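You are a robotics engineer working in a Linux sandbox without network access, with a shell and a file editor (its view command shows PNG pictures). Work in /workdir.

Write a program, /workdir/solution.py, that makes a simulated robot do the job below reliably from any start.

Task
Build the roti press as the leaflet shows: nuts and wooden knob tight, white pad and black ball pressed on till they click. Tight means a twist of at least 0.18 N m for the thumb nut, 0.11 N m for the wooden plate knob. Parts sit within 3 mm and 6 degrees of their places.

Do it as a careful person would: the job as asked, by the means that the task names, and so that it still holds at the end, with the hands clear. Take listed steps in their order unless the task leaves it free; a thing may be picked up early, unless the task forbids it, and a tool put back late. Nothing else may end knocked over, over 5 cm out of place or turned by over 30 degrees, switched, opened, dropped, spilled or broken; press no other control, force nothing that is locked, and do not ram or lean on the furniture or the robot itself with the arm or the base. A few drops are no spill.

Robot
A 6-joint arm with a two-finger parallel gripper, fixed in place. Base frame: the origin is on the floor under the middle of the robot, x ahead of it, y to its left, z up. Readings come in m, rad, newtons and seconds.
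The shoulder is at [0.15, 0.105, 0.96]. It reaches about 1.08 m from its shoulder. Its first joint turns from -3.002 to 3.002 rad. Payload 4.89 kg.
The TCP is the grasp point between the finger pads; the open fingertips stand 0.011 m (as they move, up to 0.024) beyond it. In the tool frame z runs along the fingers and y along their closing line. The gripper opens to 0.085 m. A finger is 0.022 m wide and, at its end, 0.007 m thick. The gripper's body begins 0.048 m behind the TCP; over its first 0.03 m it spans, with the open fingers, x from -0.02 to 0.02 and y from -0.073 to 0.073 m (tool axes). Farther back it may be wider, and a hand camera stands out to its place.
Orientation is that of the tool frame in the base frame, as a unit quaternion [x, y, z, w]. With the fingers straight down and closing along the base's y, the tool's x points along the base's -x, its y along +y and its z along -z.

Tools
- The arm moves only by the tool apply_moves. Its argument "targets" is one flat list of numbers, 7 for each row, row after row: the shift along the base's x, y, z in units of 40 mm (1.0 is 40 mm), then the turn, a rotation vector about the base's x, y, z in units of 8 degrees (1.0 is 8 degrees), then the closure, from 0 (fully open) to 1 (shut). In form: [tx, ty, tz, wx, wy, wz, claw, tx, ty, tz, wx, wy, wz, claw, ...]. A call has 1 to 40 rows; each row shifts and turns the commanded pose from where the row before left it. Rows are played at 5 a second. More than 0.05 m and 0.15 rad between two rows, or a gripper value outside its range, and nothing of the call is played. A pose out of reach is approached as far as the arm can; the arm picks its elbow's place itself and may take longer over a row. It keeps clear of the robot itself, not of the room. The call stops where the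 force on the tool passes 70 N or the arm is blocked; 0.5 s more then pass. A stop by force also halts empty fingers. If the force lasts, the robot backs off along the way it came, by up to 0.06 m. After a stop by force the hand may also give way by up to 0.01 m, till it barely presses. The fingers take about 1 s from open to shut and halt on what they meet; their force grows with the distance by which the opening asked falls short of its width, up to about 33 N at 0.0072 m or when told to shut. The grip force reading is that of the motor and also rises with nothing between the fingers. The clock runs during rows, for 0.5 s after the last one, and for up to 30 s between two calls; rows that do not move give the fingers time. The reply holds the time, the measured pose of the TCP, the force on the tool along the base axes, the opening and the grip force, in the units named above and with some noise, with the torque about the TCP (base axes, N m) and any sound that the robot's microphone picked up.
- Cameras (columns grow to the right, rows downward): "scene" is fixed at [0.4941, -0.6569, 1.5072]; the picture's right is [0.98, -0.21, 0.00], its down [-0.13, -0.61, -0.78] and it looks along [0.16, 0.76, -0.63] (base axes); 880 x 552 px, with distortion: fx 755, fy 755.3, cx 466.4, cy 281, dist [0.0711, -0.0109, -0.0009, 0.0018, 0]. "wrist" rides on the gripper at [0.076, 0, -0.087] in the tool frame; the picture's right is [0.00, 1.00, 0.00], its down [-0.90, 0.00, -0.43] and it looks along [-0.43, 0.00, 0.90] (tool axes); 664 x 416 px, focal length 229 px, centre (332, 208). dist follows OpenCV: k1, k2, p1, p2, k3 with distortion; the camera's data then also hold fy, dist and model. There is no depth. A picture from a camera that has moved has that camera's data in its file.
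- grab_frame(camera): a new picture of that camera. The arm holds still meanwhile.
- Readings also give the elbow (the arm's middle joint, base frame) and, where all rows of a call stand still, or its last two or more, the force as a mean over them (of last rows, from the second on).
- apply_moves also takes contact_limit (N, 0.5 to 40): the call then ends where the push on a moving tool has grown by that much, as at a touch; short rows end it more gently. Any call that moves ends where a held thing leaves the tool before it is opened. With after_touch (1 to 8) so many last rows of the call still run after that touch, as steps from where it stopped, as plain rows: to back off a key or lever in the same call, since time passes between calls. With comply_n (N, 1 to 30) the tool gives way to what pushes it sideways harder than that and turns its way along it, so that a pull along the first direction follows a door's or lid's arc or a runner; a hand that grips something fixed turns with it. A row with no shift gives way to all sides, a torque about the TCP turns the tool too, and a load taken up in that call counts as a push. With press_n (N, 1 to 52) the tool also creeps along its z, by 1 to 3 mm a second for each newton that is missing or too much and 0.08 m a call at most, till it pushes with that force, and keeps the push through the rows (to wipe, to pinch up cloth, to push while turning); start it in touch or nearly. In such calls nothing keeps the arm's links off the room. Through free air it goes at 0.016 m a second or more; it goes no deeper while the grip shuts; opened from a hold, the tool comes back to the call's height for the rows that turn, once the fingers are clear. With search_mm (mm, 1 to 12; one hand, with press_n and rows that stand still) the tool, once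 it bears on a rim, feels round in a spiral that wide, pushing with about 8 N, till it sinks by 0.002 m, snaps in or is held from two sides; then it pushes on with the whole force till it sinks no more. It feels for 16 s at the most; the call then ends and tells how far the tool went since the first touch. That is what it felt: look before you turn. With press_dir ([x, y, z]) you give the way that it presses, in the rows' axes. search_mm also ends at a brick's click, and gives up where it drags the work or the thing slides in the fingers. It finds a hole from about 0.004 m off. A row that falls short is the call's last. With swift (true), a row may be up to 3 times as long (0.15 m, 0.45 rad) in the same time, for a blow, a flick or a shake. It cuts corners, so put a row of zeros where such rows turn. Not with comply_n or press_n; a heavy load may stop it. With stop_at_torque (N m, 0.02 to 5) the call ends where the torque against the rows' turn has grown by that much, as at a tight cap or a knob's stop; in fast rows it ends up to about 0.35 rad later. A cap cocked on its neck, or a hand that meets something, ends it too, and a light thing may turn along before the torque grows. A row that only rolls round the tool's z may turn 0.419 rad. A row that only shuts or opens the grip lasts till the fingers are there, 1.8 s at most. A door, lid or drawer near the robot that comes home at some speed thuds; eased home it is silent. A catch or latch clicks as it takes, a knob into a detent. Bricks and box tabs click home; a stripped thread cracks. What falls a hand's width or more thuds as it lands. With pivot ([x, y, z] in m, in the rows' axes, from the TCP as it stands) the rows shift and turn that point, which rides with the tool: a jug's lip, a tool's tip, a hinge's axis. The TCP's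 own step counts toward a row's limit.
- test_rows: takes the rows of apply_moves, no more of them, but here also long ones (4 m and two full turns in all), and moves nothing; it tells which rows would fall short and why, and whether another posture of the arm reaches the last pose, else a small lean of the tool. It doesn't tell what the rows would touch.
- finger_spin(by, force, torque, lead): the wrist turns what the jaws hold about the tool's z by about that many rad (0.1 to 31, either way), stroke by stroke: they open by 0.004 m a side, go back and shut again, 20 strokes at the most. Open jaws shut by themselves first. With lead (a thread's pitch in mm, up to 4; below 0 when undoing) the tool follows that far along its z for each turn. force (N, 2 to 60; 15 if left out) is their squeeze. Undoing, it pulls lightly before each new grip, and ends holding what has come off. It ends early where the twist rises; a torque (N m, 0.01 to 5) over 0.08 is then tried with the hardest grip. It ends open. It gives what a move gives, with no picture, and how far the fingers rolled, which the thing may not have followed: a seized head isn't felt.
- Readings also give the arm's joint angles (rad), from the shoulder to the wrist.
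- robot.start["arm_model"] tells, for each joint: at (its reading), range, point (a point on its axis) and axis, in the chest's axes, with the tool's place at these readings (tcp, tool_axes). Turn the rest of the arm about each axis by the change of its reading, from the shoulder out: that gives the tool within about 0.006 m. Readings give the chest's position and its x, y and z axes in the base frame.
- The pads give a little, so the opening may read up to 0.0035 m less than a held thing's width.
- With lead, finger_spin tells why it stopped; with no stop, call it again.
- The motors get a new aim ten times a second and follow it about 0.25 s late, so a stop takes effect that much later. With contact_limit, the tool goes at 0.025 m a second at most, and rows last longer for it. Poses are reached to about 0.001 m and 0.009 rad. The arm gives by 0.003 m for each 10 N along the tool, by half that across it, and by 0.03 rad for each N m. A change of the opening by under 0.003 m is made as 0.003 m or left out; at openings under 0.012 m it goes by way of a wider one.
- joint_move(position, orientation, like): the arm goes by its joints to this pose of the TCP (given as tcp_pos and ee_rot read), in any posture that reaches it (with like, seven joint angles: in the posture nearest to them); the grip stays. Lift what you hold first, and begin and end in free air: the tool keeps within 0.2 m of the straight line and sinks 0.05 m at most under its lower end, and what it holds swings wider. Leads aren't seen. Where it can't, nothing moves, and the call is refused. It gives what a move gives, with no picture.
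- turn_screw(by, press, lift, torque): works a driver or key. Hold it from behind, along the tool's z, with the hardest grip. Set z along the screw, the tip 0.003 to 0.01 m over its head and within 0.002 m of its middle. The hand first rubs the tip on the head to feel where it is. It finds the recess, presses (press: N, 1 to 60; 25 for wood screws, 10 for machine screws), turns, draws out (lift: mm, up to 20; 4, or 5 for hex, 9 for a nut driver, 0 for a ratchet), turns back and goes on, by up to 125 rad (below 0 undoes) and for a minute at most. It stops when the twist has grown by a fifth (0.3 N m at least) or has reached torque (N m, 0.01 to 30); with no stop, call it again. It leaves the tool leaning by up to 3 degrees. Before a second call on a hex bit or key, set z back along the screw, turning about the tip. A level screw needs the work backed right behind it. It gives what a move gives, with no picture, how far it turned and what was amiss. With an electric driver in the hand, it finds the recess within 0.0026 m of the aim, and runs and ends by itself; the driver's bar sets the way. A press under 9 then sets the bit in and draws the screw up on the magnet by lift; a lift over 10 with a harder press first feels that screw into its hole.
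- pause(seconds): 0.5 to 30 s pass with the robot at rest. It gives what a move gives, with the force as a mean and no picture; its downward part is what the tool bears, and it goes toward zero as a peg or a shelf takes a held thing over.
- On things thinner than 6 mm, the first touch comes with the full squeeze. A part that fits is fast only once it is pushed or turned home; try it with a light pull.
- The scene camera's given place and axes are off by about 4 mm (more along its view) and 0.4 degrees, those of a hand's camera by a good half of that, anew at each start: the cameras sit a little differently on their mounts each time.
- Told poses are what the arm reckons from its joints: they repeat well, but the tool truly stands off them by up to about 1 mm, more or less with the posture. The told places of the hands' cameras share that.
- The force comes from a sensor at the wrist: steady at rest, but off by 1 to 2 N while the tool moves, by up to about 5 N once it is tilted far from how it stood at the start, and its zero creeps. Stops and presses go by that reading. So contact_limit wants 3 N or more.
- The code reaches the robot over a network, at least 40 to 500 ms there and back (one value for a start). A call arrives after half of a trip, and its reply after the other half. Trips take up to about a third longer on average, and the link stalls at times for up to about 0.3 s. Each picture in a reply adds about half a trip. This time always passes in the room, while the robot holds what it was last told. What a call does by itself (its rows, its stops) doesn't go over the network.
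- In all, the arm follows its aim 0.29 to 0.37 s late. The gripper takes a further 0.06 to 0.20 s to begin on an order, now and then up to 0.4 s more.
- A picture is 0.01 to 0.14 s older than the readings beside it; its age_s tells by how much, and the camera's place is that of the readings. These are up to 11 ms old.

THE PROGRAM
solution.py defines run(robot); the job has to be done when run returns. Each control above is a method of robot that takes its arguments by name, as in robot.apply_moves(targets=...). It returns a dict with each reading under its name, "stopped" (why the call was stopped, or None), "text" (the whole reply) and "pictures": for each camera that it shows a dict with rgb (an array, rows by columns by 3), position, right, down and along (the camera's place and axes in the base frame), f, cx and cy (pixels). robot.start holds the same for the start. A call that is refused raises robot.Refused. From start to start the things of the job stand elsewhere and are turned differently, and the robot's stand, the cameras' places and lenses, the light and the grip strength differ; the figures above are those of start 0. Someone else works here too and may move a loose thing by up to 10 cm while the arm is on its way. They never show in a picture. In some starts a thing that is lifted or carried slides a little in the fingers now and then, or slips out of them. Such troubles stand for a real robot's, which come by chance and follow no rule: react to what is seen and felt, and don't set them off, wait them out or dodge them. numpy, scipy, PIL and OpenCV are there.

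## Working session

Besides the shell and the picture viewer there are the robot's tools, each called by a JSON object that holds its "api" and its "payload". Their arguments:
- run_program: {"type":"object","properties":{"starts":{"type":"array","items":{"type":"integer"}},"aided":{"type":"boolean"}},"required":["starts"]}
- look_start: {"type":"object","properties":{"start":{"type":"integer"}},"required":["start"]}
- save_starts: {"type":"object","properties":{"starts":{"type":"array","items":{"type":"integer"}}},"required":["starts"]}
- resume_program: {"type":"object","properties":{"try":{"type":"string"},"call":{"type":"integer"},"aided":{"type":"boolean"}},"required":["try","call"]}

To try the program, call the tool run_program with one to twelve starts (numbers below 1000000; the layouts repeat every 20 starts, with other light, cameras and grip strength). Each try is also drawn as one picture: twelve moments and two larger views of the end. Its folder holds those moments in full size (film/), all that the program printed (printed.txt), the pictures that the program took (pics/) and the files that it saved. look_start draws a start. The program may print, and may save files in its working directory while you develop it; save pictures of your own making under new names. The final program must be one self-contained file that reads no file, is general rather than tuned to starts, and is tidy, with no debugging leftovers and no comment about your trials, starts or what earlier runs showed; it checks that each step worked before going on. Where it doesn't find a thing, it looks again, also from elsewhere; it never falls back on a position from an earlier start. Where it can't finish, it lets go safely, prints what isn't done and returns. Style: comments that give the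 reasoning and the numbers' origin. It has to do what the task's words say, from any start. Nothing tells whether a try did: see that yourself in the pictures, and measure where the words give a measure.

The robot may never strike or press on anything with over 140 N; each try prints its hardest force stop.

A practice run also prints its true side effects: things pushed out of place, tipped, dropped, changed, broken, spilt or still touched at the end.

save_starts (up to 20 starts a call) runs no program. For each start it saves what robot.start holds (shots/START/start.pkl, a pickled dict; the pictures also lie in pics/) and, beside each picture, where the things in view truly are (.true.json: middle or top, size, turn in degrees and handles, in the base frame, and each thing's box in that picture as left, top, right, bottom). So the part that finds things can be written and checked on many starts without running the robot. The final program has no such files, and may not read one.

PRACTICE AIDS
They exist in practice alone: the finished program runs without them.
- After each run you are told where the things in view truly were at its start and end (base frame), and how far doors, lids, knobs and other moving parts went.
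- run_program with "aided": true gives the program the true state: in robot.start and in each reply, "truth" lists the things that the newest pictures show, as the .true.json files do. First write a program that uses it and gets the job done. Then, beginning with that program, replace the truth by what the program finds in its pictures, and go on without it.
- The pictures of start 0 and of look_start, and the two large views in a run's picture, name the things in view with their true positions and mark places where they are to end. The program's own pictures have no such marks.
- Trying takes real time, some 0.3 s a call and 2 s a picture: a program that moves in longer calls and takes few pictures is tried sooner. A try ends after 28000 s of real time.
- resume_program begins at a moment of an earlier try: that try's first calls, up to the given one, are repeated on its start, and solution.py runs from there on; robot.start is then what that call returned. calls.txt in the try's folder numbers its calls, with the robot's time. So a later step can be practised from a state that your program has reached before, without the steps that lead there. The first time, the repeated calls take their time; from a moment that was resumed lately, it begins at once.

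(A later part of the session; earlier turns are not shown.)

{"api": "run_program", "payload": {"starts": [60,63,65,67,70,71], "aided": true}}

```text
start 60: the program ran to its end; ended at 1378 s after 613 calls; force stops 0; side effects: none; picture: runs/018_start60/film.png
truly, at the start (base frame, m): roti press base middle [0.597, 0.222, 0.792], turned 161.0 degrees; upper press plate middle [0.31, 0.46, 0.757], turned -136.0 degrees; press lever middle [0.416, 0.423, 0.757], turned 44.0 degrees; low bearing block middle [0.822, 0.105, 0.754], turned -48.0 degrees; bearing cap middle [0.734, 0.017, 0.75], turned -42.0 degrees; low bearing block middle [0.921, -0.008, 0.754], turned -171.0 degrees; bearing cap middle [0.789, -0.038, 0.75], turned -44.0 degrees; tall bearing block middle [1.0, 0.199, 0.764], turned -90.0 degrees; bearing cap middle [0.77, 0.083, 0.75], turned -29.0 degrees; tall bearing block middle [0.943, 0.044, 0.768], turned 136.0 degrees; bearing cap middle [0.833, 0.006, 0.75], turned -48.0 degrees; thumb nut middle [0.844, -0.093, 0.751], turned 135.0 degrees; thumb nut middle [0.888, -0.05, 0.751], turned 135.0 degrees; thumb nut middle [1.092, 0.104, 0.747], turned -165.0 degrees; thumb nut middle [0.984, 0.007, 0.751], turned 49.0 degrees; pressure pad middle [0.69, -0.027, 0.754], turned 135.0 degrees
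truly, at the end (base frame, m): roti press base middle [0.597, 0.222, 0.792], turned 161.0 degrees; upper press plate middle [0.618, 0.216, 0.797], turned 161.0 degrees; press lever middle [0.605, 0.22, 0.826], turned 161.0 degrees; low bearing block middle [0.685, 0.139, 0.782], turned 162.0 degrees; bearing cap middle [0.685, 0.139, 0.799], turned -18.0 degrees; low bearing block middle [0.717, 0.235, 0.782], turned 161.0 degrees; bearing cap middle [0.717, 0.235, 0.799], turned -18.0 degrees; tall bearing block middle [0.508, 0.305, 0.796], turned -18.0 degrees; bearing cap middle [0.509, 0.305, 0.827], turned -19.0 degrees; tall bearing block middle [0.476, 0.21, 0.796], turned 161.0 degrees; bearing cap middle [0.477, 0.21, 0.827], turned -19.0 degrees; thumb nut middle [0.7, 0.134, 0.813], turned 101.0 degrees; thumb nut middle [0.732, 0.229, 0.813], turned 118.0 degrees; thumb nut middle [0.494, 0.31, 0.841], turned 159.0 degrees; thumb nut middle [0.461, 0.215, 0.841], turned 41.0 degrees; pressure pad middle [0.597, 0.223, 0.802], turned 116.0 degrees
trying again: the low block has been moved
real 2187 cpu 75 sim 1378 calls 613

start 63: the program ran to its end; ended at 1458 s after 595 calls; force stops 0; side effects: none; picture: runs/018_start63/film.png
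truly, at the start (base frame, m): roti press base middle [0.643, 0.332, 0.792], turned -38.0 degrees; upper press plate middle [0.311, 0.561, 0.757], turned -145.0 degrees; press lever middle [0.41, 0.508, 0.757], turned 35.0 degrees; low bearing block middle [0.822, 0.175, 0.754], turned -48.0 degrees; bearing cap middle [0.588, 0.191, 0.746], turned 108.0 degrees; low bearing block middle [0.87, 0.112, 0.754], turned 166.0 degrees; bearing cap middle [0.789, 0.033, 0.75], turned -44.0 degrees; tall bearing block middle [0.866, 0.219, 0.768], turned -44.0 degrees; bearing cap middle [0.742, 0.124, 0.75], turned -46.0 degrees; tall bearing block middle [0.966, 0.237, 0.764], turned 165.0 degrees; bearing cap middle [0.833, 0.076, 0.75], turned -48.0 degrees; thumb nut middle [0.844, -0.023, 0.751], turned 135.0 degrees; thumb nut middle [0.888, 0.021, 0.751], turned 135.0 degrees; thumb nut middle [0.974, 0.08, 0.751], turned -118.0 degrees; thumb nut middle [0.995, 0.124, 0.751], turned 143.0 degrees; pressure pad middle [0.69, 0.044, 0.754], turned 135.0 degrees
truly, at the end (base frame, m): roti press base middle [0.644, 0.332, 0.792], turned -38.0 degrees; upper press plate middle [0.627, 0.345, 0.797], turned -38.0 degrees; press lever middle [0.636, 0.337, 0.826], turned -38.0 degrees; low bearing block middle [0.589, 0.44, 0.782], turned -38.0 degrees; bearing cap middle [0.589, 0.439, 0.799], turned 141.0 degrees; low bearing block middle [0.526, 0.36, 0.782], turned 142.0 degrees; bearing cap middle [0.527, 0.361, 0.799], turned -39.0 degrees; tall bearing block middle [0.76, 0.303, 0.796], turned -38.0 degrees; bearing cap middle [0.699, 0.224, 0.827], turned 143.0 degrees; tall bearing block middle [0.698, 0.224, 0.796], turned 142.0 degrees; bearing cap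 middle [0.761, 0.304, 0.827], turned -38.0 degrees; thumb nut middle [0.576, 0.449, 0.813], turned 92.0 degrees; thumb nut middle [0.514, 0.371, 0.813], turned 121.0 degrees; thumb nut middle [0.773, 0.293, 0.841], turned -103.0 degrees; thumb nut middle [0.711, 0.214, 0.841], turned 37.0 degrees; pressure pad middle [0.644, 0.332, 0.802], turned -114.0 degrees
trying again: the thumb nut slipped out of the fingers
not done: the thumb nut is on, but it did not get tight
real 2450 cpu 65 sim 1457 calls 595

start 65: the program ran to its end; ended at 917 s after 438 calls; force stops 0; side effects: none; picture: runs/018_start65/film.png
truly, at the start (base frame, m): roti press base middle [0.644, 0.25, 0.792], turned 51.0 degrees; upper press plate middle [0.372, 0.49, 0.757], turned -136.0 degrees; press lever middle [0.477, 0.452, 0.757], turned 44.0 degrees; low bearing block middle [1.083, 0.287, 0.75], turned -80.0 degrees; bearing cap middle [0.8, 0.073, 0.75], turned 7.0 degrees; low bearing block middle [0.927, 0.065, 0.754], turned 56.0 degrees; bearing cap middle [0.817, -0.001, 0.75], turned -47.0 degrees; tall bearing block middle [0.908, 0.194, 0.768], turned -35.0 degrees; bearing cap middle [0.688, 0.083, 0.751], turned 132.0 degrees; tall bearing block middle [0.994, 0.224, 0.764], turned 129.0 degrees; bearing cap middle [0.863, 0.041, 0.75], turned -51.0 degrees; thumb nut middle [0.869, -0.059, 0.751], turned 132.0 degrees; thumb nut middle [0.915, -0.017, 0.751], turned 132.0 degrees; thumb nut middle [0.961, 0.025, 0.751], turned 132.0 degrees; thumb nut middle [1.007, 0.066, 0.751], turned 132.0 degrees; pressure pad middle [0.718, 0.015, 0.754], turned 132.0 degrees
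truly, at the end (base frame, m): roti press base middle [0.643, 0.25, 0.792], turned 51.0 degrees; upper press plate middle [0.63, 0.233, 0.797], turned 52.0 degrees; press lever middle [0.638, 0.243, 0.826], turned 51.0 degrees; low bearing block middle [0.614, 0.133, 0.782], turned 51.0 degrees; bearing cap middle [0.535, 0.196, 0.799], turned 51.0 degrees; low bearing block middle [0.535, 0.195, 0.782], turned 52.0 degrees; bearing cap middle [0.614, 0.133, 0.799], turned -129.0 degrees; tall bearing block middle [0.673, 0.367, 0.796], turned 51.0 degrees; bearing cap middle [0.69, 0.083, 0.752], turned 132.0 degrees; tall bearing block middle [0.751, 0.303, 0.796], turned -129.0 degrees; bearing cap middle [0.674, 0.366, 0.827], turned -129.0 degrees; thumb nut middle [0.525, 0.183, 0.813], turned 162.0 degrees; thumb nut middle [0.603, 0.12, 0.813], turned 161.0 degrees; thumb nut middle [0.963, 0.025, 0.751], turned 132.0 degrees; thumb nut middle [1.009, 0.066, 0.751], turned 132.0 degrees; pressure pad middle [0.644, 0.249, 0.802], turned 155.0 degrees
trying again: the cap is stuck
trying again: no cap that can be taken is in sight
trying again: no cap that can be taken is in sight
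trying again: no cap that can be taken is in sight
trying again: no cap that can be taken is in sight
stopped: no cap that can be taken is in sight
not fitted: cap, thumb nut, thumb nut, black ball
real 1264 cpu 69 sim 917 calls 438

start 67: the program ran to its end; ended at 1287 s after 516 calls; force stops 0; side effects: none; picture: runs/018_start67/film.png
truly, at the start (base frame, m): roti press base middle [0.518, 0.128, 0.792], turned -148.0 degrees; upper press plate middle [0.247, 0.296, 0.757], turned -133.0 degrees; press lever middle [0.354, 0.265, 0.757], turned 47.0 degrees; low bearing block middle [0.751, -0.037, 0.754], turned -48.0 degrees; bearing cap middle [0.663, -0.124, 0.75], turned -42.0 degrees; low bearing block middle [0.806, -0.092, 0.754], turned -46.0 degrees; bearing cap middle [0.718, -0.18, 0.75], turned -44.0 degrees; tall bearing block middle [0.742, 0.077, 0.764], turned 59.0 degrees; bearing cap middle [0.683, -0.061, 0.75], turned -146.0 degrees; tall bearing block middle [0.894, 0.065, 0.764], turned 118.0 degrees; bearing cap middle [0.762, -0.136, 0.75], turned -48.0 degrees; thumb nut middle [0.774, -0.235, 0.751], turned 135.0 degrees; thumb nut middle [0.817, -0.191, 0.751], turned 135.0 degrees; thumb nut middle [0.941, -0.029, 0.747], turned 31.0 degrees; thumb nut middle [0.92, -0.138, 0.751], turned -107.0 degrees; pressure pad middle [0.619, -0.168, 0.754], turned 135.0 degrees
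truly, at the end (base frame, m): roti press base middle [0.518, 0.128, 0.792], turned -148.0 degrees; upper press plate middle [0.536, 0.14, 0.797], turned -148.0 degrees; press lever middle [0.526, 0.132, 0.826], turned -148.0 degrees; low bearing block middle [0.638, 0.143, 0.782], turned 32.0 degrees; bearing cap middle [0.639, 0.143, 0.799], turned -148.0 degrees; low bearing block middle [0.585, 0.229, 0.782], turned 32.0 degrees; bearing cap middle [0.585, 0.228, 0.799], turned -148.0 degrees; tall bearing block middle [0.451, 0.028, 0.796], turned 32.0 degrees; bearing cap middle [0.398, 0.114, 0.827], turned -149.0 degrees; tall bearing block middle [0.399, 0.113, 0.796], turned 31.0 degrees; bearing cap middle [0.45, 0.028, 0.827], turned -148.0 degrees; thumb nut middle [0.651, 0.152, 0.813], turned 171.0 degrees; thumb nut middle [0.599, 0.237, 0.813], turned 175.0 degrees; thumb nut middle [0.437, 0.019, 0.841], turned 8.0 degrees; thumb nut middle [0.917, -0.137, 0.751], turned -113.0 degrees; pressure pad middle [0.518, 0.128, 0.802], turned 137.0 degrees
trying again: the thumb nut has been moved
trying again: the thumb nut is stuck
trying again: no thumb nut that can be taken is in sight
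trying again: no thumb nut that can be taken is in sight
trying again: no thumb nut that can be taken is in sight
trying again: no thumb nut that can be taken is in sight
stopped: no thumb nut that can be taken is in sight
not fitted: thumb nut, black ball
real 1756 cpu 62 sim 1286 calls 516

start 70: the program ran to its end; ended at 1198 s after 543 calls; force stops 0; side effects: none; picture: runs/018_start70/film.png
truly, at the start (base frame, m): roti press base middle [0.405, 0.205, 0.792], turned -163.0 degrees; upper press plate middle [0.139, 0.432, 0.757], turned -132.0 degrees; press lever middle [0.247, 0.401, 0.757], turned 48.0 degrees; low bearing block middle [0.668, 0.053, 0.754], turned -60.0 degrees; bearing cap middle [0.555, -0.008, 0.75], turned -91.0 degrees; low bearing block middle [0.709, -0.004, 0.754], turned 137.0 degrees; bearing cap middle [0.612, -0.074, 0.75], turned -44.0 degrees; tall bearing block middle [0.79, 0.026, 0.768], turned 18.0 degrees; bearing cap middle [0.601, 0.025, 0.75], turned -46.0 degrees; tall bearing block middle [0.778, 0.143, 0.764], turned -14.0 degrees; bearing cap middle [0.656, -0.03, 0.75], turned -48.0 degrees; thumb nut middle [0.668, -0.129, 0.751], turned 135.0 degrees; thumb nut middle [0.711, -0.085, 0.751], turned 135.0 degrees; thumb nut middle [0.628, 0.095, 0.751], turned -161.0 degrees; thumb nut middle [0.791, -0.048, 0.751], turned 107.0 degrees; pressure pad middle [0.513, -0.062, 0.754], turned 135.0 degrees
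truly, at the end (base frame, m): roti press base middle [0.405, 0.206, 0.792], turned -163.0 degrees; upper press plate middle [0.426, 0.213, 0.797], turned -163.0 degrees; press lever middle [0.414, 0.207, 0.826], turned -163.0 degrees; low bearing block middle [0.526, 0.19, 0.782], turned 17.0 degrees; bearing cap middle [0.525, 0.19, 0.799], turned -163.0 degrees; low bearing block middle [0.496, 0.287, 0.782], turned -163.0 degrees; bearing cap middle [0.496, 0.286, 0.799], turned 17.0 degrees; tall bearing block middle [0.286, 0.221, 0.796], turned 16.0 degrees; bearing cap middle [0.286, 0.221, 0.827], turned 18.0 degrees; thumb nut middle [0.511, 0.29, 0.813], turned 121.0 degrees; thumb nut middle [0.54, 0.195, 0.813], turned -136.0 degrees; thumb nut middle [0.27, 0.216, 0.841], turned 75.0 degrees; pressure pad middle [0.405, 0.207, 0.802], turned 122.0 degrees; wooden plate knob middle [0.391, 0.255, 0.807], turned 174.0 degrees; lever ball middle [0.523, 0.239, 0.846], turned 121.0 degrees; leaflet middle [0.648, 0.402, 0.873], turned -41.0 degrees
real 1933 cpu 51 sim 1198 calls 543

start 71: the program ran to its end; ended at 1363 s after 561 calls; force stops 0; side effects: none; picture: runs/018_start71/film.png
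truly, at the start (base frame, m): roti press base middle [0.587, 0.204, 0.792], turned -130.0 degrees; upper press plate middle [0.304, 0.478, 0.757], turned -136.0 degrees; press lever middle [0.41, 0.441, 0.757], turned 44.0 degrees; low bearing block middle [1.038, 0.164, 0.75], turned -69.0 degrees; bearing cap middle [0.699, 0.052, 0.75], turned -42.0 degrees; low bearing block middle [0.793, 0.117, 0.754], turned 128.0 degrees; bearing cap middle [0.754, -0.003, 0.75], turned -44.0 degrees; tall bearing block middle [0.83, 0.184, 0.768], turned -44.0 degrees; bearing cap middle [0.73, 0.091, 0.75], turned 159.0 degrees; tall bearing block middle [0.93, 0.117, 0.768], turned 125.0 degrees; bearing cap middle [0.798, 0.041, 0.75], turned -48.0 degrees; thumb nut middle [0.809, -0.058, 0.751], turned 135.0 degrees; thumb nut middle [0.853, -0.014, 0.751], turned 135.0 degrees; thumb nut middle [0.875, 0.042, 0.751], turned -129.0 degrees; thumb nut middle [0.952, 0.052, 0.751], turned -39.0 degrees; pressure pad middle [0.655, 0.008, 0.754], turned 135.0 degrees
truly, at the end (base frame, m): roti press base middle [0.586, 0.204, 0.792], turned -130.0 degrees; upper press plate middle [0.6, 0.22, 0.797], turned -130.0 degrees; press lever middle [0.592, 0.21, 0.826], turned -131.0 degrees; low bearing block middle [0.619, 0.319, 0.782], turned -130.0 degrees; bearing cap middle [0.696, 0.255, 0.799], turned -131.0 degrees; low bearing block middle [0.697, 0.255, 0.782], turned -130.0 degrees; bearing cap middle [0.62, 0.32, 0.799], turned -130.0 degrees; tall bearing block middle [0.553, 0.087, 0.796], turned 49.0 degrees; bearing cap middle [0.553, 0.087, 0.827], turned -131.0 degrees; thumb nut middle [0.706, 0.267, 0.813], turned 161.0 degrees; thumb nut middle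 [0.63, 0.332, 0.813], turned 163.0 degrees; thumb nut middle [0.543, 0.075, 0.841], turned -93.0 degrees; pressure pad middle [0.586, 0.204, 0.802], turned -175.0 degrees; wooden plate knob middle [0.548, 0.236, 0.807], turned 135.0 degrees; lever ball middle [0.667, 0.295, 0.846], turned 125.0 degrees; leaflet middle [0.818, 0.46, 0.873], turned -51.0 degrees
trying again: the low block has been moved
real 2172 cpu 60 sim 1362 calls 561
```

```bash
cd /workdir && python3 dev/anom.py runs/018_*
```

```text
runs/018_start60
    0 low block | both [821.8 105.2 743.7 | 132.1 t0.0] 0.34 over floor -0.36 cost 0.06
    0 low block | TROUBLE the low block has been moved
    15 thumb nut | in hand [0.36 0.   1.11] 0.89 slid True
    16 black ball | UNDO thumb nut [-0.25 -0.22 -0.32 -0.28 -0.19 -0.22 -0.14 -0.14 -0.18 -0.12] true yaw 86.00 100.00
    16 black ball | UNDO thumb nut [-0.13 -0.12 -0.06 -0.09 -0.16 -0.16 -0.25 -0.23 -0.25 -0.24] true yaw 113.00 118.00
    16 black ball | UNDO wooden knob [-0.08 -0.12 -0.13 -0.12 -0.11 -0.04 -0.06 -0.06 -0.04 -0.06] true yaw None None
    16 black ball | UNDO thumb nut [-0.05 -0.07 -0.12 -0.12 -0.17 -0.25 -0.24 -0.17 -0.31 -0.13] true yaw 34.00 41.00
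    16 black ball | UNDO thumb nut [-0.23 -0.23 -0.14 -0.09 -0.12 -0.04 -0.08 -0.06 -0.02 -0.04] true yaw 145.00 159.00
runs/018_start63
    9 tall block | touch [-0.21 -0.06 75.11]
    9 tall block | in hand [1.08 0.   2.87] 0.92 slid True
    9 tall block | search [ 0.46  0.44 23.  ]
    9 tall block | search [-0.28 -1.47  0.11]
    13 cap | in hand [0.22 0.   2.24] 0.99 slid True
    15 thumb nut #422 heard: thud stopped in row 7: the held thing left the tool; the commanded pose is now the measured o
    15 thumb nut | TROUBLE the thumb nut slipped out of the fingers
    15 thumb nut | both [912.4 148.8 737.2 | 0.0 t0.0] 0.73 over floor -6.94 cost 0.00
    15 thumb nut | touch [ 0.05  0.09 -3.59]
    15 thumb nut #474 stopped: the grip shut on nothing
    15 thumb nut | placed [-0.46  0.4   0.  ] 0.00 0.56
    16 black ball | touch [ 0.66 -0.1   8.27]
    16 black ball | search [ 1.55  0.51 -0.11]
    16 black ball | UNDO thumb nut [-0.15 -0.16 -0.14 -0.11 -0.14 -0.12 -0.09 -0.13 -0.12 -0.06] true yaw 82.00 92.00
    16 black ball | UNDO thumb nut [-0.21 -0.17 -0.15 -0.18 -0.16 -0.08 -0.11 -0.16 -0.16 -0.06] true yaw 109.00 121.00
    16 black ball | UNDO wooden knob [-0.16 -0.16 -0.14 -0.15 -0.13 -0.12 -0.09 -0.1  -0.08 -0.07] true yaw None None
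    16 black ball | UNDO thumb nut [-0.12 -0.11 -0.07 -0.07 -0.11 -0.13 -0.08 -0.1  -0.13 -0.07] true yaw -112.00 -103.00
    16 black ball | UNDO thumb nut [-0.01 -0.01 -0.01  0.   -0.01 -0.01  0.    0.    0.    0.  ] true yaw 22.00 37.00
runs/018_start65
    3 cap | both [688.7 83.8 745.2 | 132.5 t0.0] 0.88 over floor 5.10 cost 0.07
    3 cap | TROUBLE the cap is stuck
    3 cap | base again [644.4 250.0 740.1 | 51.2 t0.0] 0.80
    13 cap | TROUBLE no cap that can be taken is in sight
    13 cap | base again [643.7 250.6 740.1 | 51.0 t0.0] 0.84
    13 cap | TROUBLE no cap that can be taken is in sight
    13 cap | base again [643.8 250.4 740.1 | 51.0 t0.0] 0.84
    13 cap | TROUBLE no cap that can be taken is in sight
    13 cap | base again [643.5 250.5 740.1 | 50.9 t0.0] 0.85
    13 cap | TROUBLE no cap that can be taken is in sight
    13 cap | base again [643.7 250.5 740.1 | 51.0 t0.0] 0.84
    13 cap | TROUBLE no cap that can be taken is in sight
runs/018_start67
    5 thumb nut | both [774.0 -234.5 745.6 | 0.0 t0.0] 0.27 over floor 1.18 cost 0.01
    5 thumb nut | TROUBLE the thumb nut has been moved
    6 thumb nut | touch [0.08 0.03 8.57]
    6 thumb nut | search [-0.76 -0.17  5.39]
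    14 thumb nut | TROUBLE the thumb nut is stuck
    15 thumb nut | TROUBLE no thumb nut that can be taken is in sight
    15 thumb nut | base again [518.5 128.3 740.4 | -148.2 t0.0] 0.82
    15 thumb nut | TROUBLE no thumb nut that can be taken is in sight
    15 thumb nut | base again [518.8 127.7 740.4 | -148.4 t0.0] 0.81
    15 thumb nut | TROUBLE no thumb nut that can be taken is in sight
    15 thumb nut | base again [518.6 128.0 740.4 | -148.3 t0.0] 0.79
    15 thumb nut | TROUBLE no thumb nut that can be taken is in sight
    15 thumb nut | base again [518.6 128.1 740.4 | -148.3 t0.0] 0.80
    15 thumb nut | TROUBLE no thumb nut that can be taken is in sight
runs/018_start70
    8 white pad | local [ 0.21 -0.01  0.  ] 0.54
    16 black ball | UNDO thumb nut [-0.15 -0.16 -0.13 -0.09 -0.1  -0.09 -0.13 -0.17 -0.22 -0.26] true yaw -139.00 -136.00
    16 black ball | UNDO thumb nut [-0.18 -0.14 -0.16 -0.16 -0.18 -0.12 -0.11 -0.1  -0.12 -0.1 ] true yaw 106.00 121.00
    16 black ball | UNDO wooden knob [-0.2  -0.18 -0.17 -0.15 -0.14 -0.14 -0.12 -0.1  -0.1  -0.09] true yaw None None
    16 black ball | UNDO thumb nut [ 0.   -0.01 -0.07  0.12  0.08 -0.03  0.12  0.02  0.08  0.1 ] true yaw 120.00 122.00
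    16 black ball | UNDO thumb nut [-0.02  0.09 -0.03  0.03  0.12  0.07  0.04  0.08  0.02 -0.08] true yaw 72.00 75.00
runs/018_start71
    1 low block | both [1035.4 163.8 740.6 | 110.5 t0.0] 0.25 over floor 0.47 cost 3.81
    1 low block | TROUBLE the low block has been moved
    3 cap | in hand [-0.18  0.    3.59] 0.69 slid True
    10 tall block | in hand [0.03 0.   6.29] 0.94 slid True
    16 black ball | UNDO thumb nut [-0.09 -0.05  0.   -0.04 -0.09 -0.14 -0.19 -0.16 -0.22 -0.2 ] true yaw 158.00 161.00
    16 black ball | UNDO thumb nut [-0.09 -0.12 -0.08 -0.04 -0.06 -0.12 -0.16 -0.22 -0.26 -0.32] true yaw 161.00 162.00
    16 black ball | UNDO wooden knob [-0.04 -0.08 -0.11 -0.18 -0.15 -0.19 -0.16 -0.1  -0.14 -0.14] true yaw None None
    16 black ball | UNDO thumb nut [-0.16 -0.13 -0.17 -0.27 -0.15 -0.15 -0.16 -0.09 -0.08 -0.16] true yaw -104.00 -93.00
    16 black ball | UNDO thumb nut [-0.12 -0.12 -0.18 -0.21 -0.22 -0.32 -0.26 -0.2  -0.26 -0.2 ] true yaw -40.00 -33.00
```

```bash
cd /workdir && grep -n "UNDO" runs/018_start70/trace.txt; awk '/UNDO/{c++} c>=2 && c<4' runs/018_start70/trace.txt | cut -c1-260 | head -60
```

```text
653:    UNDO thumb nut [-0.15 -0.16 -0.13 -0.09 -0.1  -0.09 -0.13 -0.17 -0.22 -0.26] true yaw -139.00 -136.00
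671:    UNDO thumb nut [-0.18 -0.14 -0.16 -0.16 -0.18 -0.12 -0.11 -0.1  -0.12 -0.1 ] true yaw 106.00 121.00
689:    UNDO wooden knob [-0.2  -0.18 -0.17 -0.15 -0.14 -0.14 -0.12 -0.1  -0.1  -0.09] true yaw None None
707:    UNDO thumb nut [ 0.   -0.01 -0.07  0.12  0.08 -0.03  0.12  0.02  0.08  0.1 ] true yaw 120.00 122.00
725:    UNDO thumb nut [-0.02  0.09 -0.03  0.03  0.12  0.07  0.04  0.08  0.02 -0.08] true yaw 72.00 75.00
    UNDO thumb nut [-0.18 -0.14 -0.16 -0.16 -0.18 -0.12 -0.11 -0.1  -0.12 -0.1 ] true yaw 106.00 121.00
#489 apply_ {'d': '1:[0. 0. 0.]/[0. 0. 0.]/c0.60'} t1122 [510.6 290.4 836.1] F [0.6  0.03 1.12] M [0.02 0.09 0.  ] w34.7/0
#490 apply_ {'d': '5:[ 0.54 -0.36 29.77]/[ -0.07   0.09 -14.92]/c0.60'} t1124 [511.7 289.8 865.9] F [ 0.89 -0.33  0.54] M [ 0.07  0.16 -0.03] w34.7/0
#491 apply_ {'d': '11:[-121.11  -36.54   -4.17]/[ -0.08  -0.32 -15.46]/c0.58'} t1128 [390.4 253.2 861.3] F [1.26 0.1  0.87] M [ 0.03  0.15 -0.01] w34.7/0
#492 apply_ {'d': '4:[  0.19   0.06 -29.57]/[0.2  0.11 0.25]/c0.58'} t1130 [390.6 253.3 831.7] F [ 0.99 -0.19  0.99] M [0.04 0.07 0.  ] w34.7/0
#493 apply_ {'d': '3:[0. 0. 0.]/[0. 0. 0.]/c1.00'} t1131 [390.2 253.5 831.8] F [-0.71  0.34  1.43] M [0.06 0.14 0.01] w27.6/42
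#494 grab_frame {'camera': 'wrist'}
#495 apply_ {'d': '2:[0. 0. 0.]/[0.  0.  1.5]/c1.00'} t1133 [390.3 253.6 831.8] F [-3.3 -0.5  1.9] M [ 0.02  0.09 -0.19] w27.6/42
#496 apply_ {'d': '2:[0. 0. 0.]/[0.  0.  1.5]/c1.00'} t1134 [390.4 253.5 831.8] F [-3.3 -0.3  2.3] M [ 0.01  0.06 -0.17] w27.6/43
#497 apply_ {'d': '2:[0. 0. 0.]/[0.  0.  1.5]/c1.00'} t1135 [390.4 253.5 831.8] F [-2.5 -0.5  1.5] M [ 0.05  0.21 -0.16] w27.6/43
#498 apply_ {'d': '2:[0. 0. 0.]/[0.  0.  1.5]/c1.00'} t1136 [390.5 253.5 831.8] F [-2.9 -0.5  1.7] M [ 0.03  0.1  -0.14] w27.6/43
#499 apply_ {'d': '2:[0. 0. 0.]/[0.  0.  1.5]/c1.00'} t1138 [390.5 253.5 831.8] F [-3.1 -0.4  2.1] M [ 0.03  0.16 -0.13] w27.6/43
#500 apply_ {'d': '2:[0. 0. 0.]/[0.  0.  1.5]/c1.00'} t1139 [390.5 253.5 831.8] F [-2.9 -0.2  1.8] M [ 0.02  0.12 -0.13] w27.6/43
#501 apply_ {'d': '2:[0. 0. 0.]/[0.  0.  1.5]/c1.00'} t1140 [390.6 253.5 831.8] F [-2.9 -0.3  1.7] M [ 0.04  0.13 -0.11] w27.6/43
#502 apply_ {'d': '2:[0. 0. 0.]/[0.  0.  1.5]/c1.00'} t1142 [390.6 253.4 831.8] F [-2.4 -0.6  1.9] M [ 0.01  0.19 -0.09] w27.6/43
#503 apply_ {'d': '2:[0. 0. 0.]/[0.  0.  1.5]/c1.00'} t1143 [390.6 253.4 831.8] F [ 0.4 -0.1  1. ] M [ 0.03  0.1  -0.09] w27.6/42
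#504 apply_ {'d': '2:[0. 0. 0.]/[0.  0.  1.5]/c1.00'} t1144 [390.6 253.4 831.8] F [-1.7 -1.2  1.6] M [ 0.04  0.15 -0.08] w27.6/43
#505 grab_frame {'camera': 'wrist'}
    UNDO wooden knob [-0.2  -0.18 -0.17 -0.15 -0.14 -0.14 -0.12 -0.1  -0.1  -0.09] true yaw None None
#506 apply_ {'d': '1:[0. 0. 0.]/[0. 0. 0.]/c0.58'} t1146 [390.9 253.5 831.9] F [ 0.49 -0.36  1.32] M [ 0.04  0.16 -0.01] w36.0/0
#507 apply_ {'d': '5:[-0.12 -0.23 29.77]/[  0.06  -0.1  -15.05]/c0.58'} t1147 [390.6 253.4 862.2] F [0.8  0.1  0.53] M [-0.03  0.13 -0.02] w36.0/0
#508 apply_ {'d': '15:[ -90.86 -132.77   31.61]/[  0.11   0.39 -60.26]/c0.60'} t1152 [299.7 120.7 893.4] F [ 0.97 -0.22  0.71] M [0.07 0.18 0.  ] w32.9/0
#509 apply_ {'d': '4:[  0.04  -0.07 -29.59]/[-0.23 -0.23  0.11]/c0.60'} t1153 [299.1 120.5 864. ] F [1.56 0.17 0.79] M [-0.03  0.15  0.  ] w32.9/0
#510 apply_ {'d': '3:[0. 0. 0.]/[0. 0. 0.]/c1.00'} t1155 [299.1 120.6 864. ] F [1.16 0.42 1.15] M [-0.05  0.16 -0.13] w25.9/43
#511 grab_frame {'camera': 'wrist'}
#512 apply_ {'d': '2:[0. 0. 0.]/[0.  0.  1.5]/c1.00'} t1157 [299.1 120.6 864. ] F [1.6 0.3 1.6] M [ 0.1   0.17 -0.13] w25.9/43
#513 apply_ {'d': '2:[0. 0. 0.]/[0.  0.  1.5]/c1.00'} t1158 [299.1 120.6 864. ] F [0.5 0.8 1.6] M [-0.19  0.05 -0.14] w25.9/43
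#514 apply_ {'d': '2:[0. 0. 0.]/[0.  0.  1.5]/c1.00'} t1159 [299.1 120.6 863.9] F [ 1.  -0.3  0.7] M [ 0.    0.16 -0.2 ] w25.9/42
#515 apply_ {'d': '2:[0. 0. 0.]/[0.  0.  1.5]/c1.00'} t1160 [299.1 120.6 863.9] F [0.7 0.4 0.5] M [ 0.05  0.08 -0.01] w25.9/43
#516 apply_ {'d': '2:[0. 0. 0.]/[0.  0.  1.5]/c1.00'} t1162 [299.  120.6 863.9] F [ 1.2 -0.3  0.7] M [ 0.2   0.2  -0.05] w25.9/43
#517 apply_ {'d': '2:[0. 0. 0.]/[0.  0.  1.5]/c1.00'} t1163 [299.  120.6 863.9] F [ 0.5 -0.1  0.9] M [ 0.02  0.08 -0.16] w25.5/43
#518 apply_ {'d': '2:[0. 0. 0.]/[0.  0.  1.5]/c1.00'} t1164 [299.  120.6 863.8] F [0.6 0.6 1.3] M [-0.21  0.04 -0.01] w25.5/42
#519 apply_ {'d': '2:[0. 0. 0.]/[0.  0.  1.5]/c1.00'} t1166 [299.  120.6 863.8] F [ 0.4 -0.1  1.2] M [-0.01  0.09 -0.11] w25.5/43
#520 apply_ {'d': '2:[0. 0. 0.]/[0.  0.  1.5]/c1.00'} t1167 [299.  120.6 863.8] F [ 1.  -0.2  1.4] M [ 0.19  0.15 -0.05] w25.5/42
#521 apply_ {'d': '2:[0. 0. 0.]/[0.  0.  1.5]/c1.00'} t1168 [299.  120.5 863.8] F [ 0.9 -0.4  1.3] M [ 0.18  0.15 -0.03] w25.2/43
#522 grab_frame {'camera': 'wrist'}
```

```bash
cd /workdir && grep -n -B28 -A3 "is stuck" runs/018_start67/trace.txt | cut -c1-260
```

```text
518-#366 apply_ {'d': '15:[-205.34   70.36  118.88]/[-0.1   0.06 -6.45]/c1.00'} t931 [437.1  47.4 904.5] F [0.72 0.27 0.68] M [0.02 0.18 0.  ] w52.0/43
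519-#367 grab_frame {'camera': 'wrist'}
520-    in hand [ 0.22  0.   -0.34] 0.93 slid False
521-    carrier [-0.1 -0.3 0.0 | -0.1 t0.0] 0.73
522-    local [0.13 0.   0.  ] 0.67
523-#368 apply_ {'d': '6:[-40.09  66.47 -24.1 ]/[ 0.17 -0.29 -0.32]/c1.00'} t934 [396.9 114.  880.7] F [0.4  0.52 0.57] M [0.01 0.11 0.01] w52.0/43
524-#369 apply_ {'contact_limit': 6, 'd': '1:[  0.11  -0.13 -36.3 ]/[0.2  0.22 0.19]/c1.00'} t937 [397.6 114.2 846.4] F [0.6 0.4 1.7] M [-0.06  0.11  0.  ] w52.0/43 stopped in row 1: the force on the tool changed by as much as was asked; the commanded pose now
525-    touch [ 0.69  0.24 -0.99]
526-#370 apply_ {'d': '1:[0. 0. 0.]/[0. 0. 0.]/c0.29'} t939 [397.6 114.2 846.4] F [0.49 0.43 1.12] M [-0.04  0.07  0.  ] w60.8/0
527-#371 apply_ {'d': '5:[ 0.   0.  29.9]/[0. 0. 0.]/c0.29'} t941 [397.2 114.2 876.8] F [0.46 0.11 0.54] M [ 0.01  0.17 -0.01] w60.8/0
528-#372 grab_frame {'camera': 'wrist'}
529-    placed [0.55 0.64 0.  ] -0.06 0.81
530-    === step 14 thumb nut
531-#373 apply_ {'d': '23:[ 570.57 -200.27  -41.85]/[ -0.27  -0.22 103.67]/c0.47'} t948 [967.5 -86.1 834.4] F [0.9  0.12 0.71] M [0.01 0.1  0.  ] w44.8/0
532-#374 grab_frame {'camera': 'wrist'}
533-    overhead thumb nut [920.3 -138.1 744.4 | 0.0 t0.0] 0.88 [ 0.05 -0.04  0.  ]
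534-#375 apply_ {'d': '6:[-47.95 -51.84 -39.3 ]/[ 0.04 -0.11 -0.18]/c0.55'} t951 [ 919.4 -138.3  795.1] F [0.54 0.68 0.84] M [-0.14  0.12  0.  ] w37.6/0
535-#376 grab_frame {'camera': 'wrist'}
536-    both [920.3 -138.1 744.3 | 0.0 t0.0] 0.86 over floor -0.08 cost 0.12
537-#377 apply_ {'contact_limit': 6, 'd': '3:[ -0.31   0.22 -24.65]/[ 0.04 -0.11 -0.18]/c0.55'} t954 [ 918.9 -137.7  770.8] F [0.4 0.  0.9] M [0.02 0.08 0.  ] w37.6/0
538-#378 apply_ {'d': '3:[0. 0. 0.]/[0. 0. 0.]/c1.00'} t961 [ 919.1 -138.   771.3] F [ 2.34 -1.61  2.33] M [0.04 0.09 0.14] w28.4/44
539-#379 grab_frame {'camera': 'wrist'}
540-    gripped [-1.9   0.88  0.  ] 0.75 hold [ 0.49  1.95 26.77]
541-#380 apply_ {'d': '2:[ 0.   0.  24.9]/[0. 0. 0.]/c1.00'} t963 [ 919.4 -138.3  794.1] F [-0.3  0.7 -2.5] M [-0.14 -0.02  0.  ] w28.4/44
542-    load 3.60
543-#381 apply_ {'d': '6:[ -0.3   0.3 -22.8]/[-0.01  0.1   0.26]/c1.00'} t965 [ 918.9 -137.8  771.4] F [ 0.3  0.3 -0.8] M [-0.1   0.1   0.03] w28.4/44
544-#382 apply_ {'d': '1:[0. 0. 0.]/[0. 0. 0.]/c0.55'} t967 [ 918.9 -137.5  772.3] F [ 0.33  0.77 -0.14] M [-0.14  0.1  -0.01] w37.6/0
545-#383 apply_ {'d': '5:[ 0.   0.  34.9]/[0. 0. 0.]/c0.55'} t969 [ 918.6 -137.5  807.3] F [0.62 0.51 0.39] M [-0.01  0.16 -0.01] w37.6/0
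546:    TROUBLE the thumb nut is stuck
547-    === step 14 thumb nut
548-#384 apply_ {'d': '10:[  9.19 -67.67 126.3 ]/[  0.02   0.38 -53.99]/c0.00'} t972 [ 927.6 -205.7  933.6] F [0.32 0.64 1.13] M [-0.06  0.08 -0.01] w85.1/0
549-#385 grab_frame {'camera': 'wrist'}
```

```bash
cd /workdir && cat dev/pics.py dev/crop.py; python3 dev/pics.py 2 1.3 018_start67:374,376,379,385
```

```text
exec(open('/workdir/dev/lib.py').read())
# usage: cols scale run:n,n,n ...
ims=[]
for a in sys.argv[3:]:
    run,ns=a.split(':'); V=views_of('runs/'+run)
    for n in ns.split(','):
        n=sorted(V)[int(n[1:])] if n[0]=='i' else int(n)
        ims.append((255*(V[n].rgb/255)**0.75).astype(np.uint8))
mont(ims,int(sys.argv[1]),'/workdir/v/m.png',float(sys.argv[2]))
exec(open('/workdir/dev/lib.py').read())
# usage: cols scale x0,y0,x1,y1 run:n,n,n ...
x0,y0,x1,y1=map(int,sys.argv[3].split(','))
ims=[]
for a in sys.argv[4:]:
    run,ns=a.split(':'); V=views_of('runs/'+run)
    for n in ns.split(','):
        n=sorted(V)[int(n[1:])] if n[0]=='i' else int(n)
        im=(255*(V[n].rgb[y0:y1,x0:x1]/255)**0.7).astype(np.uint8)
        ims.append(cv2.resize(im,None,fx=float(sys.argv[2]),fy=float(sys.argv[2]),interpolation=cv2.INTER_CUBIC))
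mont(ims,int(sys.argv[1]),'/workdir/v/m.png',1)
```

View /workdir/v/m.png

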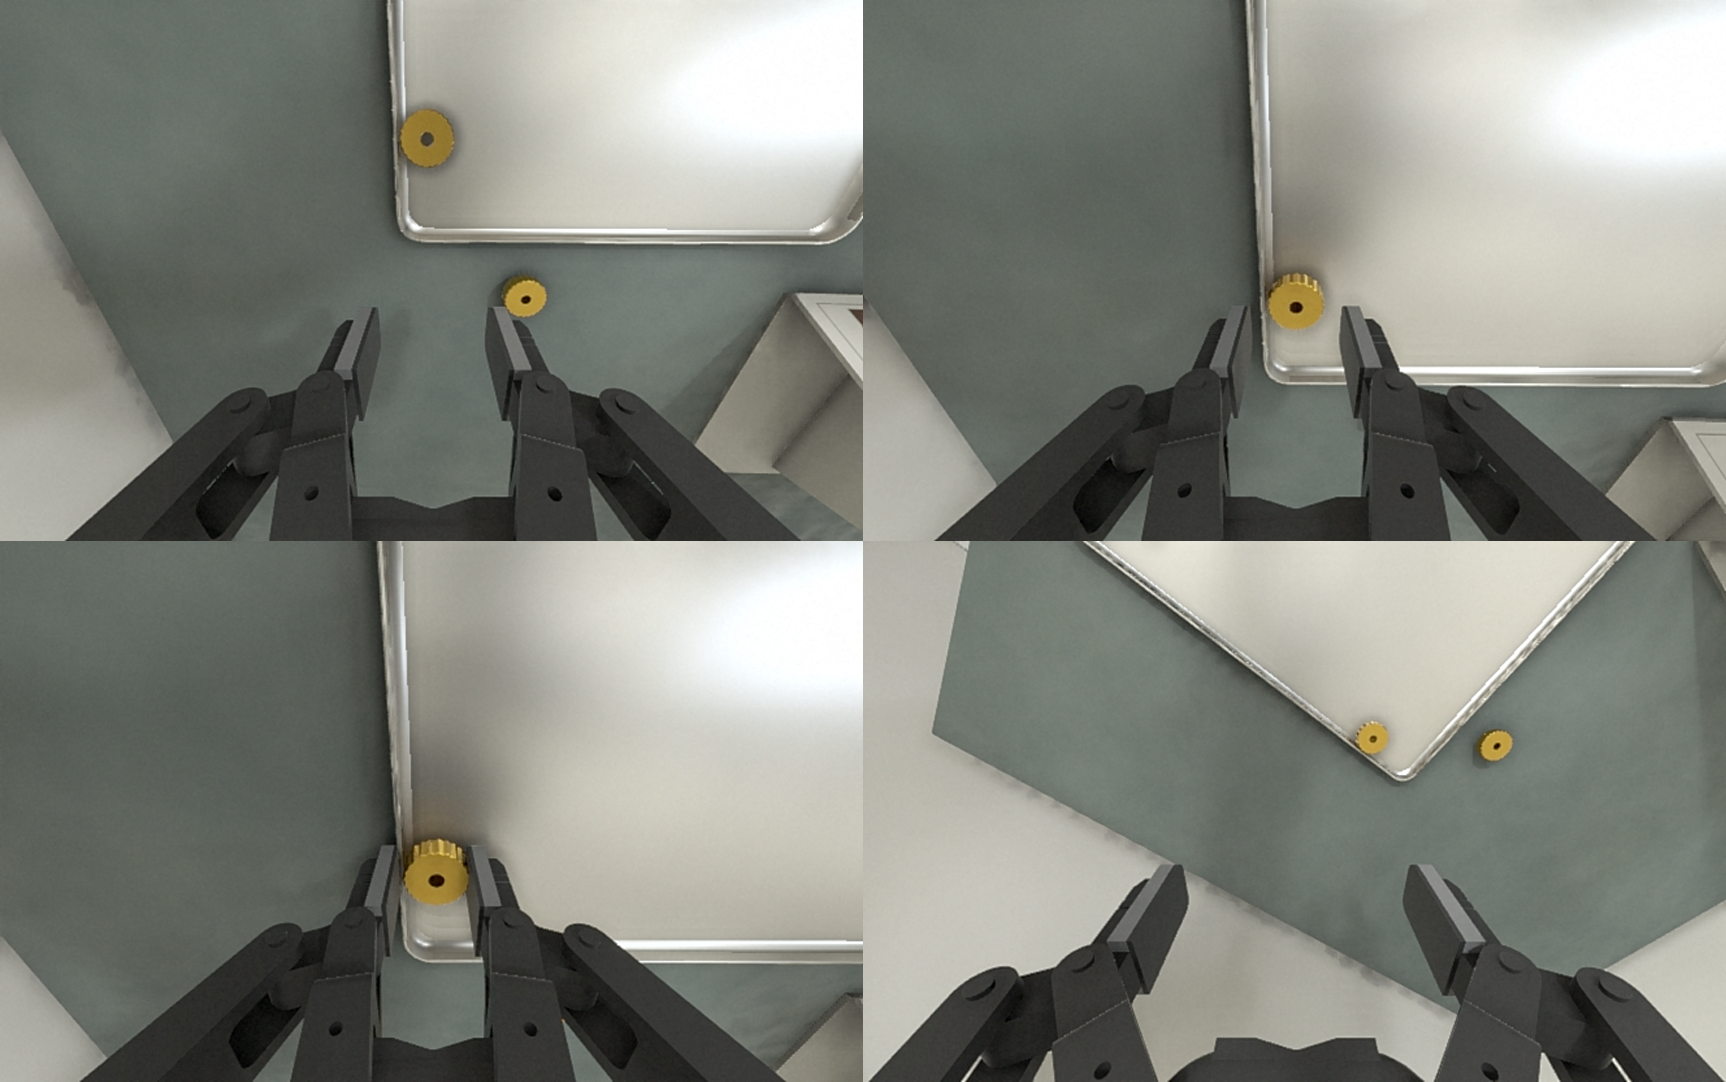

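```bash
cd /workdir && grep -h "trays" runs/018_*/trace.txt; grep -v '^#' runs/018_start67/trace.txt | sed -n '1,6p'; grep -v '^#' runs/018_start67/trace.txt | grep -A14 "step 5 " | cut -c1-200
```

```text
    trays [832.7 6.1 740.1 | 45.1 t0.0] [370.2 453.8 740.1 | 44.1 t0.0] 0.85 0.67
    trays [833.1 76.5 740.1 | 45.0 t0.0] [366.7 549.1 740.1 | 35.2 t0.0] 0.77 0.62
    trays [862.7 41.4 740.1 | 42.4 t0.0] [431.9 483.1 740.1 | 43.7 t0.0] 0.75 0.65
    trays [762.6 -136.0 740.4 | 45.0 t0.0] [302.8 296.3 740.4 | 47.0 t0.0] 0.81 0.78
    trays [656.0 -28.3 740.2 | 45.0 t0.0] [197.4 432.2 740.2 | 47.4 t0.0] 0.76 0.68
    trays [795.8 40.0 740.1 | 45.1 t0.0] [362.5 470.6 740.1 | 43.7 t0.0] 0.75 0.66
    leaflet 0.84
    base [518.3 127.8 740.4 | -148.4 t0.0] 0.91 mount [ 0.1  -1.17  4.7 ]
    stock upper plate:0.76 missing []
    trays [762.6 -136.0 740.4 | 45.0 t0.0] [302.8 296.3 740.4 | 47.0 t0.0] 0.81 0.78
    === step 0 low block
    overhead low block [751.6 -36.9 744.3 | 132.0 t0.0] 0.98 [0.15 0.06 0.  ]
    === step 5 thumb nut
    overhead thumb nut [774.0 -234.5 743.9 | 0.0 t0.0] 0.90 [-0.18  0.35  0.  ]
    both [774.0 -234.5 745.6 | 0.0 t0.0] 0.27 over floor 1.18 cost 0.01
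    TROUBLE the thumb nut has been moved
    === step 5 thumb nut
    stock missing []
    overhead thumb nut [716.0 -160.6 744.5 | 0.0 t0.0] 0.92 [-0.22  0.14  0.  ]
    both [715.9 -160.5 743.8 | 0.0 t0.0] 0.91 over floor -0.59 cost 0.00
    gripped [0.36 0.52 0.  ] 0.72 hold [-0.1   0.28 26.25]
    load 0.30
    in hand [ 0.96  0.   -1.42] 0.78 slid False
    carrier [-0.4 0.4 0.0 | -0.2 t0.0] 0.81
    local [-0.06  0.08  0.  ] 0.94
    touch [-0.18  0.45  5.21]
    screwed -0.00 [0.34 0.35 2.41]
    === step 6 thumb nut
    overhead thumb nut [817.9 -191.0 744.9 | 0.0 t0.0] 0.88 [0.08 0.07 0.  ]
    both [817.9 -190.8 744.1 | 0.0 t0.0] 0.89 over floor -0.32 cost 0.00
    gripped [-0.18  0.16  0.  ] 0.78 hold [-0.02  0.3  25.83]
```

```bash
cd /workdir && grep -n -B12 -A26 "slipped out" runs/018_start63/trace.txt | cut -c1-250; grep -l "slipped out" runs/*/trace.txt; grep -c "left the tool" runs/*/trace.txt | grep -v ":0"
```

```text
587-    overhead thumb nut [995.8 124.0 743.4 | 0.0 t0.0] 0.86 [0.25 0.35 0.  ]
588-#416 apply_ {'d': '5:[ 30.19 -41.68 -38.41]/[ 4.27 -4.36  0.44]/c0.55'} t952 [988.9 117.8 795.7] F [-0.36  0.35 -0.23] M [-0.03 -0.12 -0.02] w38.4/0
589-#417 grab_frame {'camera': 'wrist'}
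590-    both [995.5 123.9 744.0 | 0.0 t0.0] 0.90 over floor -0.12 cost 3.17
591-#418 apply_ {'contact_limit': 6, 'd': '3:[ -0.24   0.41 -23.27]/[ 0.13  0.01 -0.11]/c0.55'} t954 [988.4 117.9 772.2] F [-0.8  0.5 -0.4] M [-0.06 -0.12 -0.02] w38.4/0
592-#419 apply_ {'d': '3:[0. 0. 0.]/[0. 0. 0.]/c1.00'} t957 [988.5 117.9 772.5] F [-0.73  0.59 -0.45] M [-0.07 -0.11 -0.02] w25.7/41
593-#420 grab_frame {'camera': 'wrist'}
594-    gripped [-0.1   0.37  0.  ] 0.82 hold [-5.86  0.24 29.11]
595-#421 apply_ {'d': '2:[ 0.    0.   23.57]/[0. 0. 0.]/c1.00'} t958 [988.2 117.8 795.8] F [-0.7  0.7 -1. ] M [-0.09 -0.11 -0.04] w25.7/41
596-    load 0.80
597-    set down thumb nut [894.4 82.0 744.1 | -1.9 t0.0]
598-#422 apply_ {'d': '13:[-100.99  -42.04   36.82]/[ 0.07  0.06 -1.95]/c1.00'} t960 [912.2  87.7 903.7] F [-0.7  0.2 -0.9] M [ 0.   -0.11 -0.05] w0.0/30 heard: thud stopped in row 7: the held thing left the tool; the commanded pose is now the measur
599:    TROUBLE the thumb nut slipped out of the fingers
600-    === step 15 thumb nut
601-#423 apply_ {'d': '9:[ 40.3  -63.05  29.57]/[ -2.9    5.74 -37.79]/c0.00'} t963 [952.4  24.6 933.1] F [-0.43  0.6  -0.08] M [-0.07 -0.01  0.01] w85.2/0
602-#424 grab_frame {'camera': 'wrist'}
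603-#425 apply_ {'d': '5:[-34.4   63.5    0.16]/[ 0.01 -0.11  0.02]/c0.00'} t965 [918.   87.9 932.8] F [-0.45  0.3  -0.78] M [ 0.02 -0.1   0.  ] w85.2/0
604-#426 grab_frame {'camera': 'wrist'}
605-#427 apply_ {'d': '5:[21.21 69.71  0.56]/[ 0.01 -0.11  0.02]/c0.00'} t967 [938.9 157.9 933.6] F [-1.04  0.71 -0.22] M [-0.04 -0.18 -0.01] w85.2/0
606-#428 grab_frame {'camera': 'wrist'}
607-    stock black ball:0.79 missing []
608-#429 apply_ {'d': '6:[  22.76  -12.57 -104.69]/[ 0.   -0.11 -5.73]/c0.47'} t970 [962.1 145.4 829.1] F [-0.15  0.47 -0.27] M [-0.06 -0.1   0.  ] w45.1/0
609-#430 grab_frame {'camera': 'wrist'}
610-    overhead thumb nut [912.3 148.9 738.3 | 0.0 t0.0] 0.74 [0.81 0.03 0.  ]
611-#431 apply_ {'d': '5:[-50.63   3.52 -39.98]/[ 0.11  0.34 -0.11]/c0.55'} t972 [911.  149.3 789.7] F [-0.58  0.24 -0.93] M [ 0.   -0.11  0.  ] w37.9/0
612-#432 grab_frame {'camera': 'wrist'}
613-    both [912.4 148.8 737.2 | 0.0 t0.0] 0.73 over floor -6.94 cost 0.00
614-#433 apply_ {'contact_limit': 6, 'd': '3:[  0.57  -0.22 -26.03]/[-0.23 -0.23 -0.11]/c0.55'} t975 [911.7 148.3 766.4] F [-0.1  0.5  0.4] M [-0.06 -0.08  0.01] w37.9/0 stopped in row 3: the force on the tool changed by as much as was asked; the com
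615-#434 apply_ {'d': '2:[0.  0.  1.5]/[0. 0. 0.]/c0.55'} t976 [911.7 148.4 767.5] F [-0.1  0.3 -0.7] M [-0.05 -0.02  0.  ] w37.9/0
616-#435 apply_ {'d': '3:[0. 0. 0.]/[0. 0. 0.]/c1.00'} t978 [911.7 148.4 767.8] F [-0.36  0.5   0.22] M [-0.01 -0.06  0.  ] w25.9/40
617-#436 grab_frame {'camera': 'wrist'}
618-    gripped [ 0.02 -0.6   0.  ] 0.54 hold [ 0.14 -0.   30.59]
619-#437 apply_ {'d': '2:[ 0.   0.  24.9]/[0. 0. 0.]/c1.00'} t980 [911.9 148.3 792.4] F [-0.6  0.4 -0.8] M [-0.06 -0.09  0.01] w25.9/41
620-    load 0.30
621-#438 apply_ {'d': '14:[-130.55   94.03  124.74]/[ 0.07  0.25 21.46]/c1.00'} t983 [781.5 242.4 916.9] F [-0.34  0.31 -0.64] M [-0.06  0.01  0.  ] w25.9/40
622-#439 grab_frame {'camera': 'wrist'}
623-    in hand [ 0.56  0.   -1.23] 0.64 slid False
624-    carrier [0.2 -0.3 0.0 | 0.2 t0.0] 0.83
625-    local [-0.05 -0.02  0.  ] 0.82
runs/011_start5/trace.txt
runs/014_start15/trace.txt
runs/018_start63/trace.txt
runs/011_start5/trace.txt:1
runs/012_start5/trace.txt:1
runs/014_start15/trace.txt:2
runs/018_start63/trace.txt:2
```

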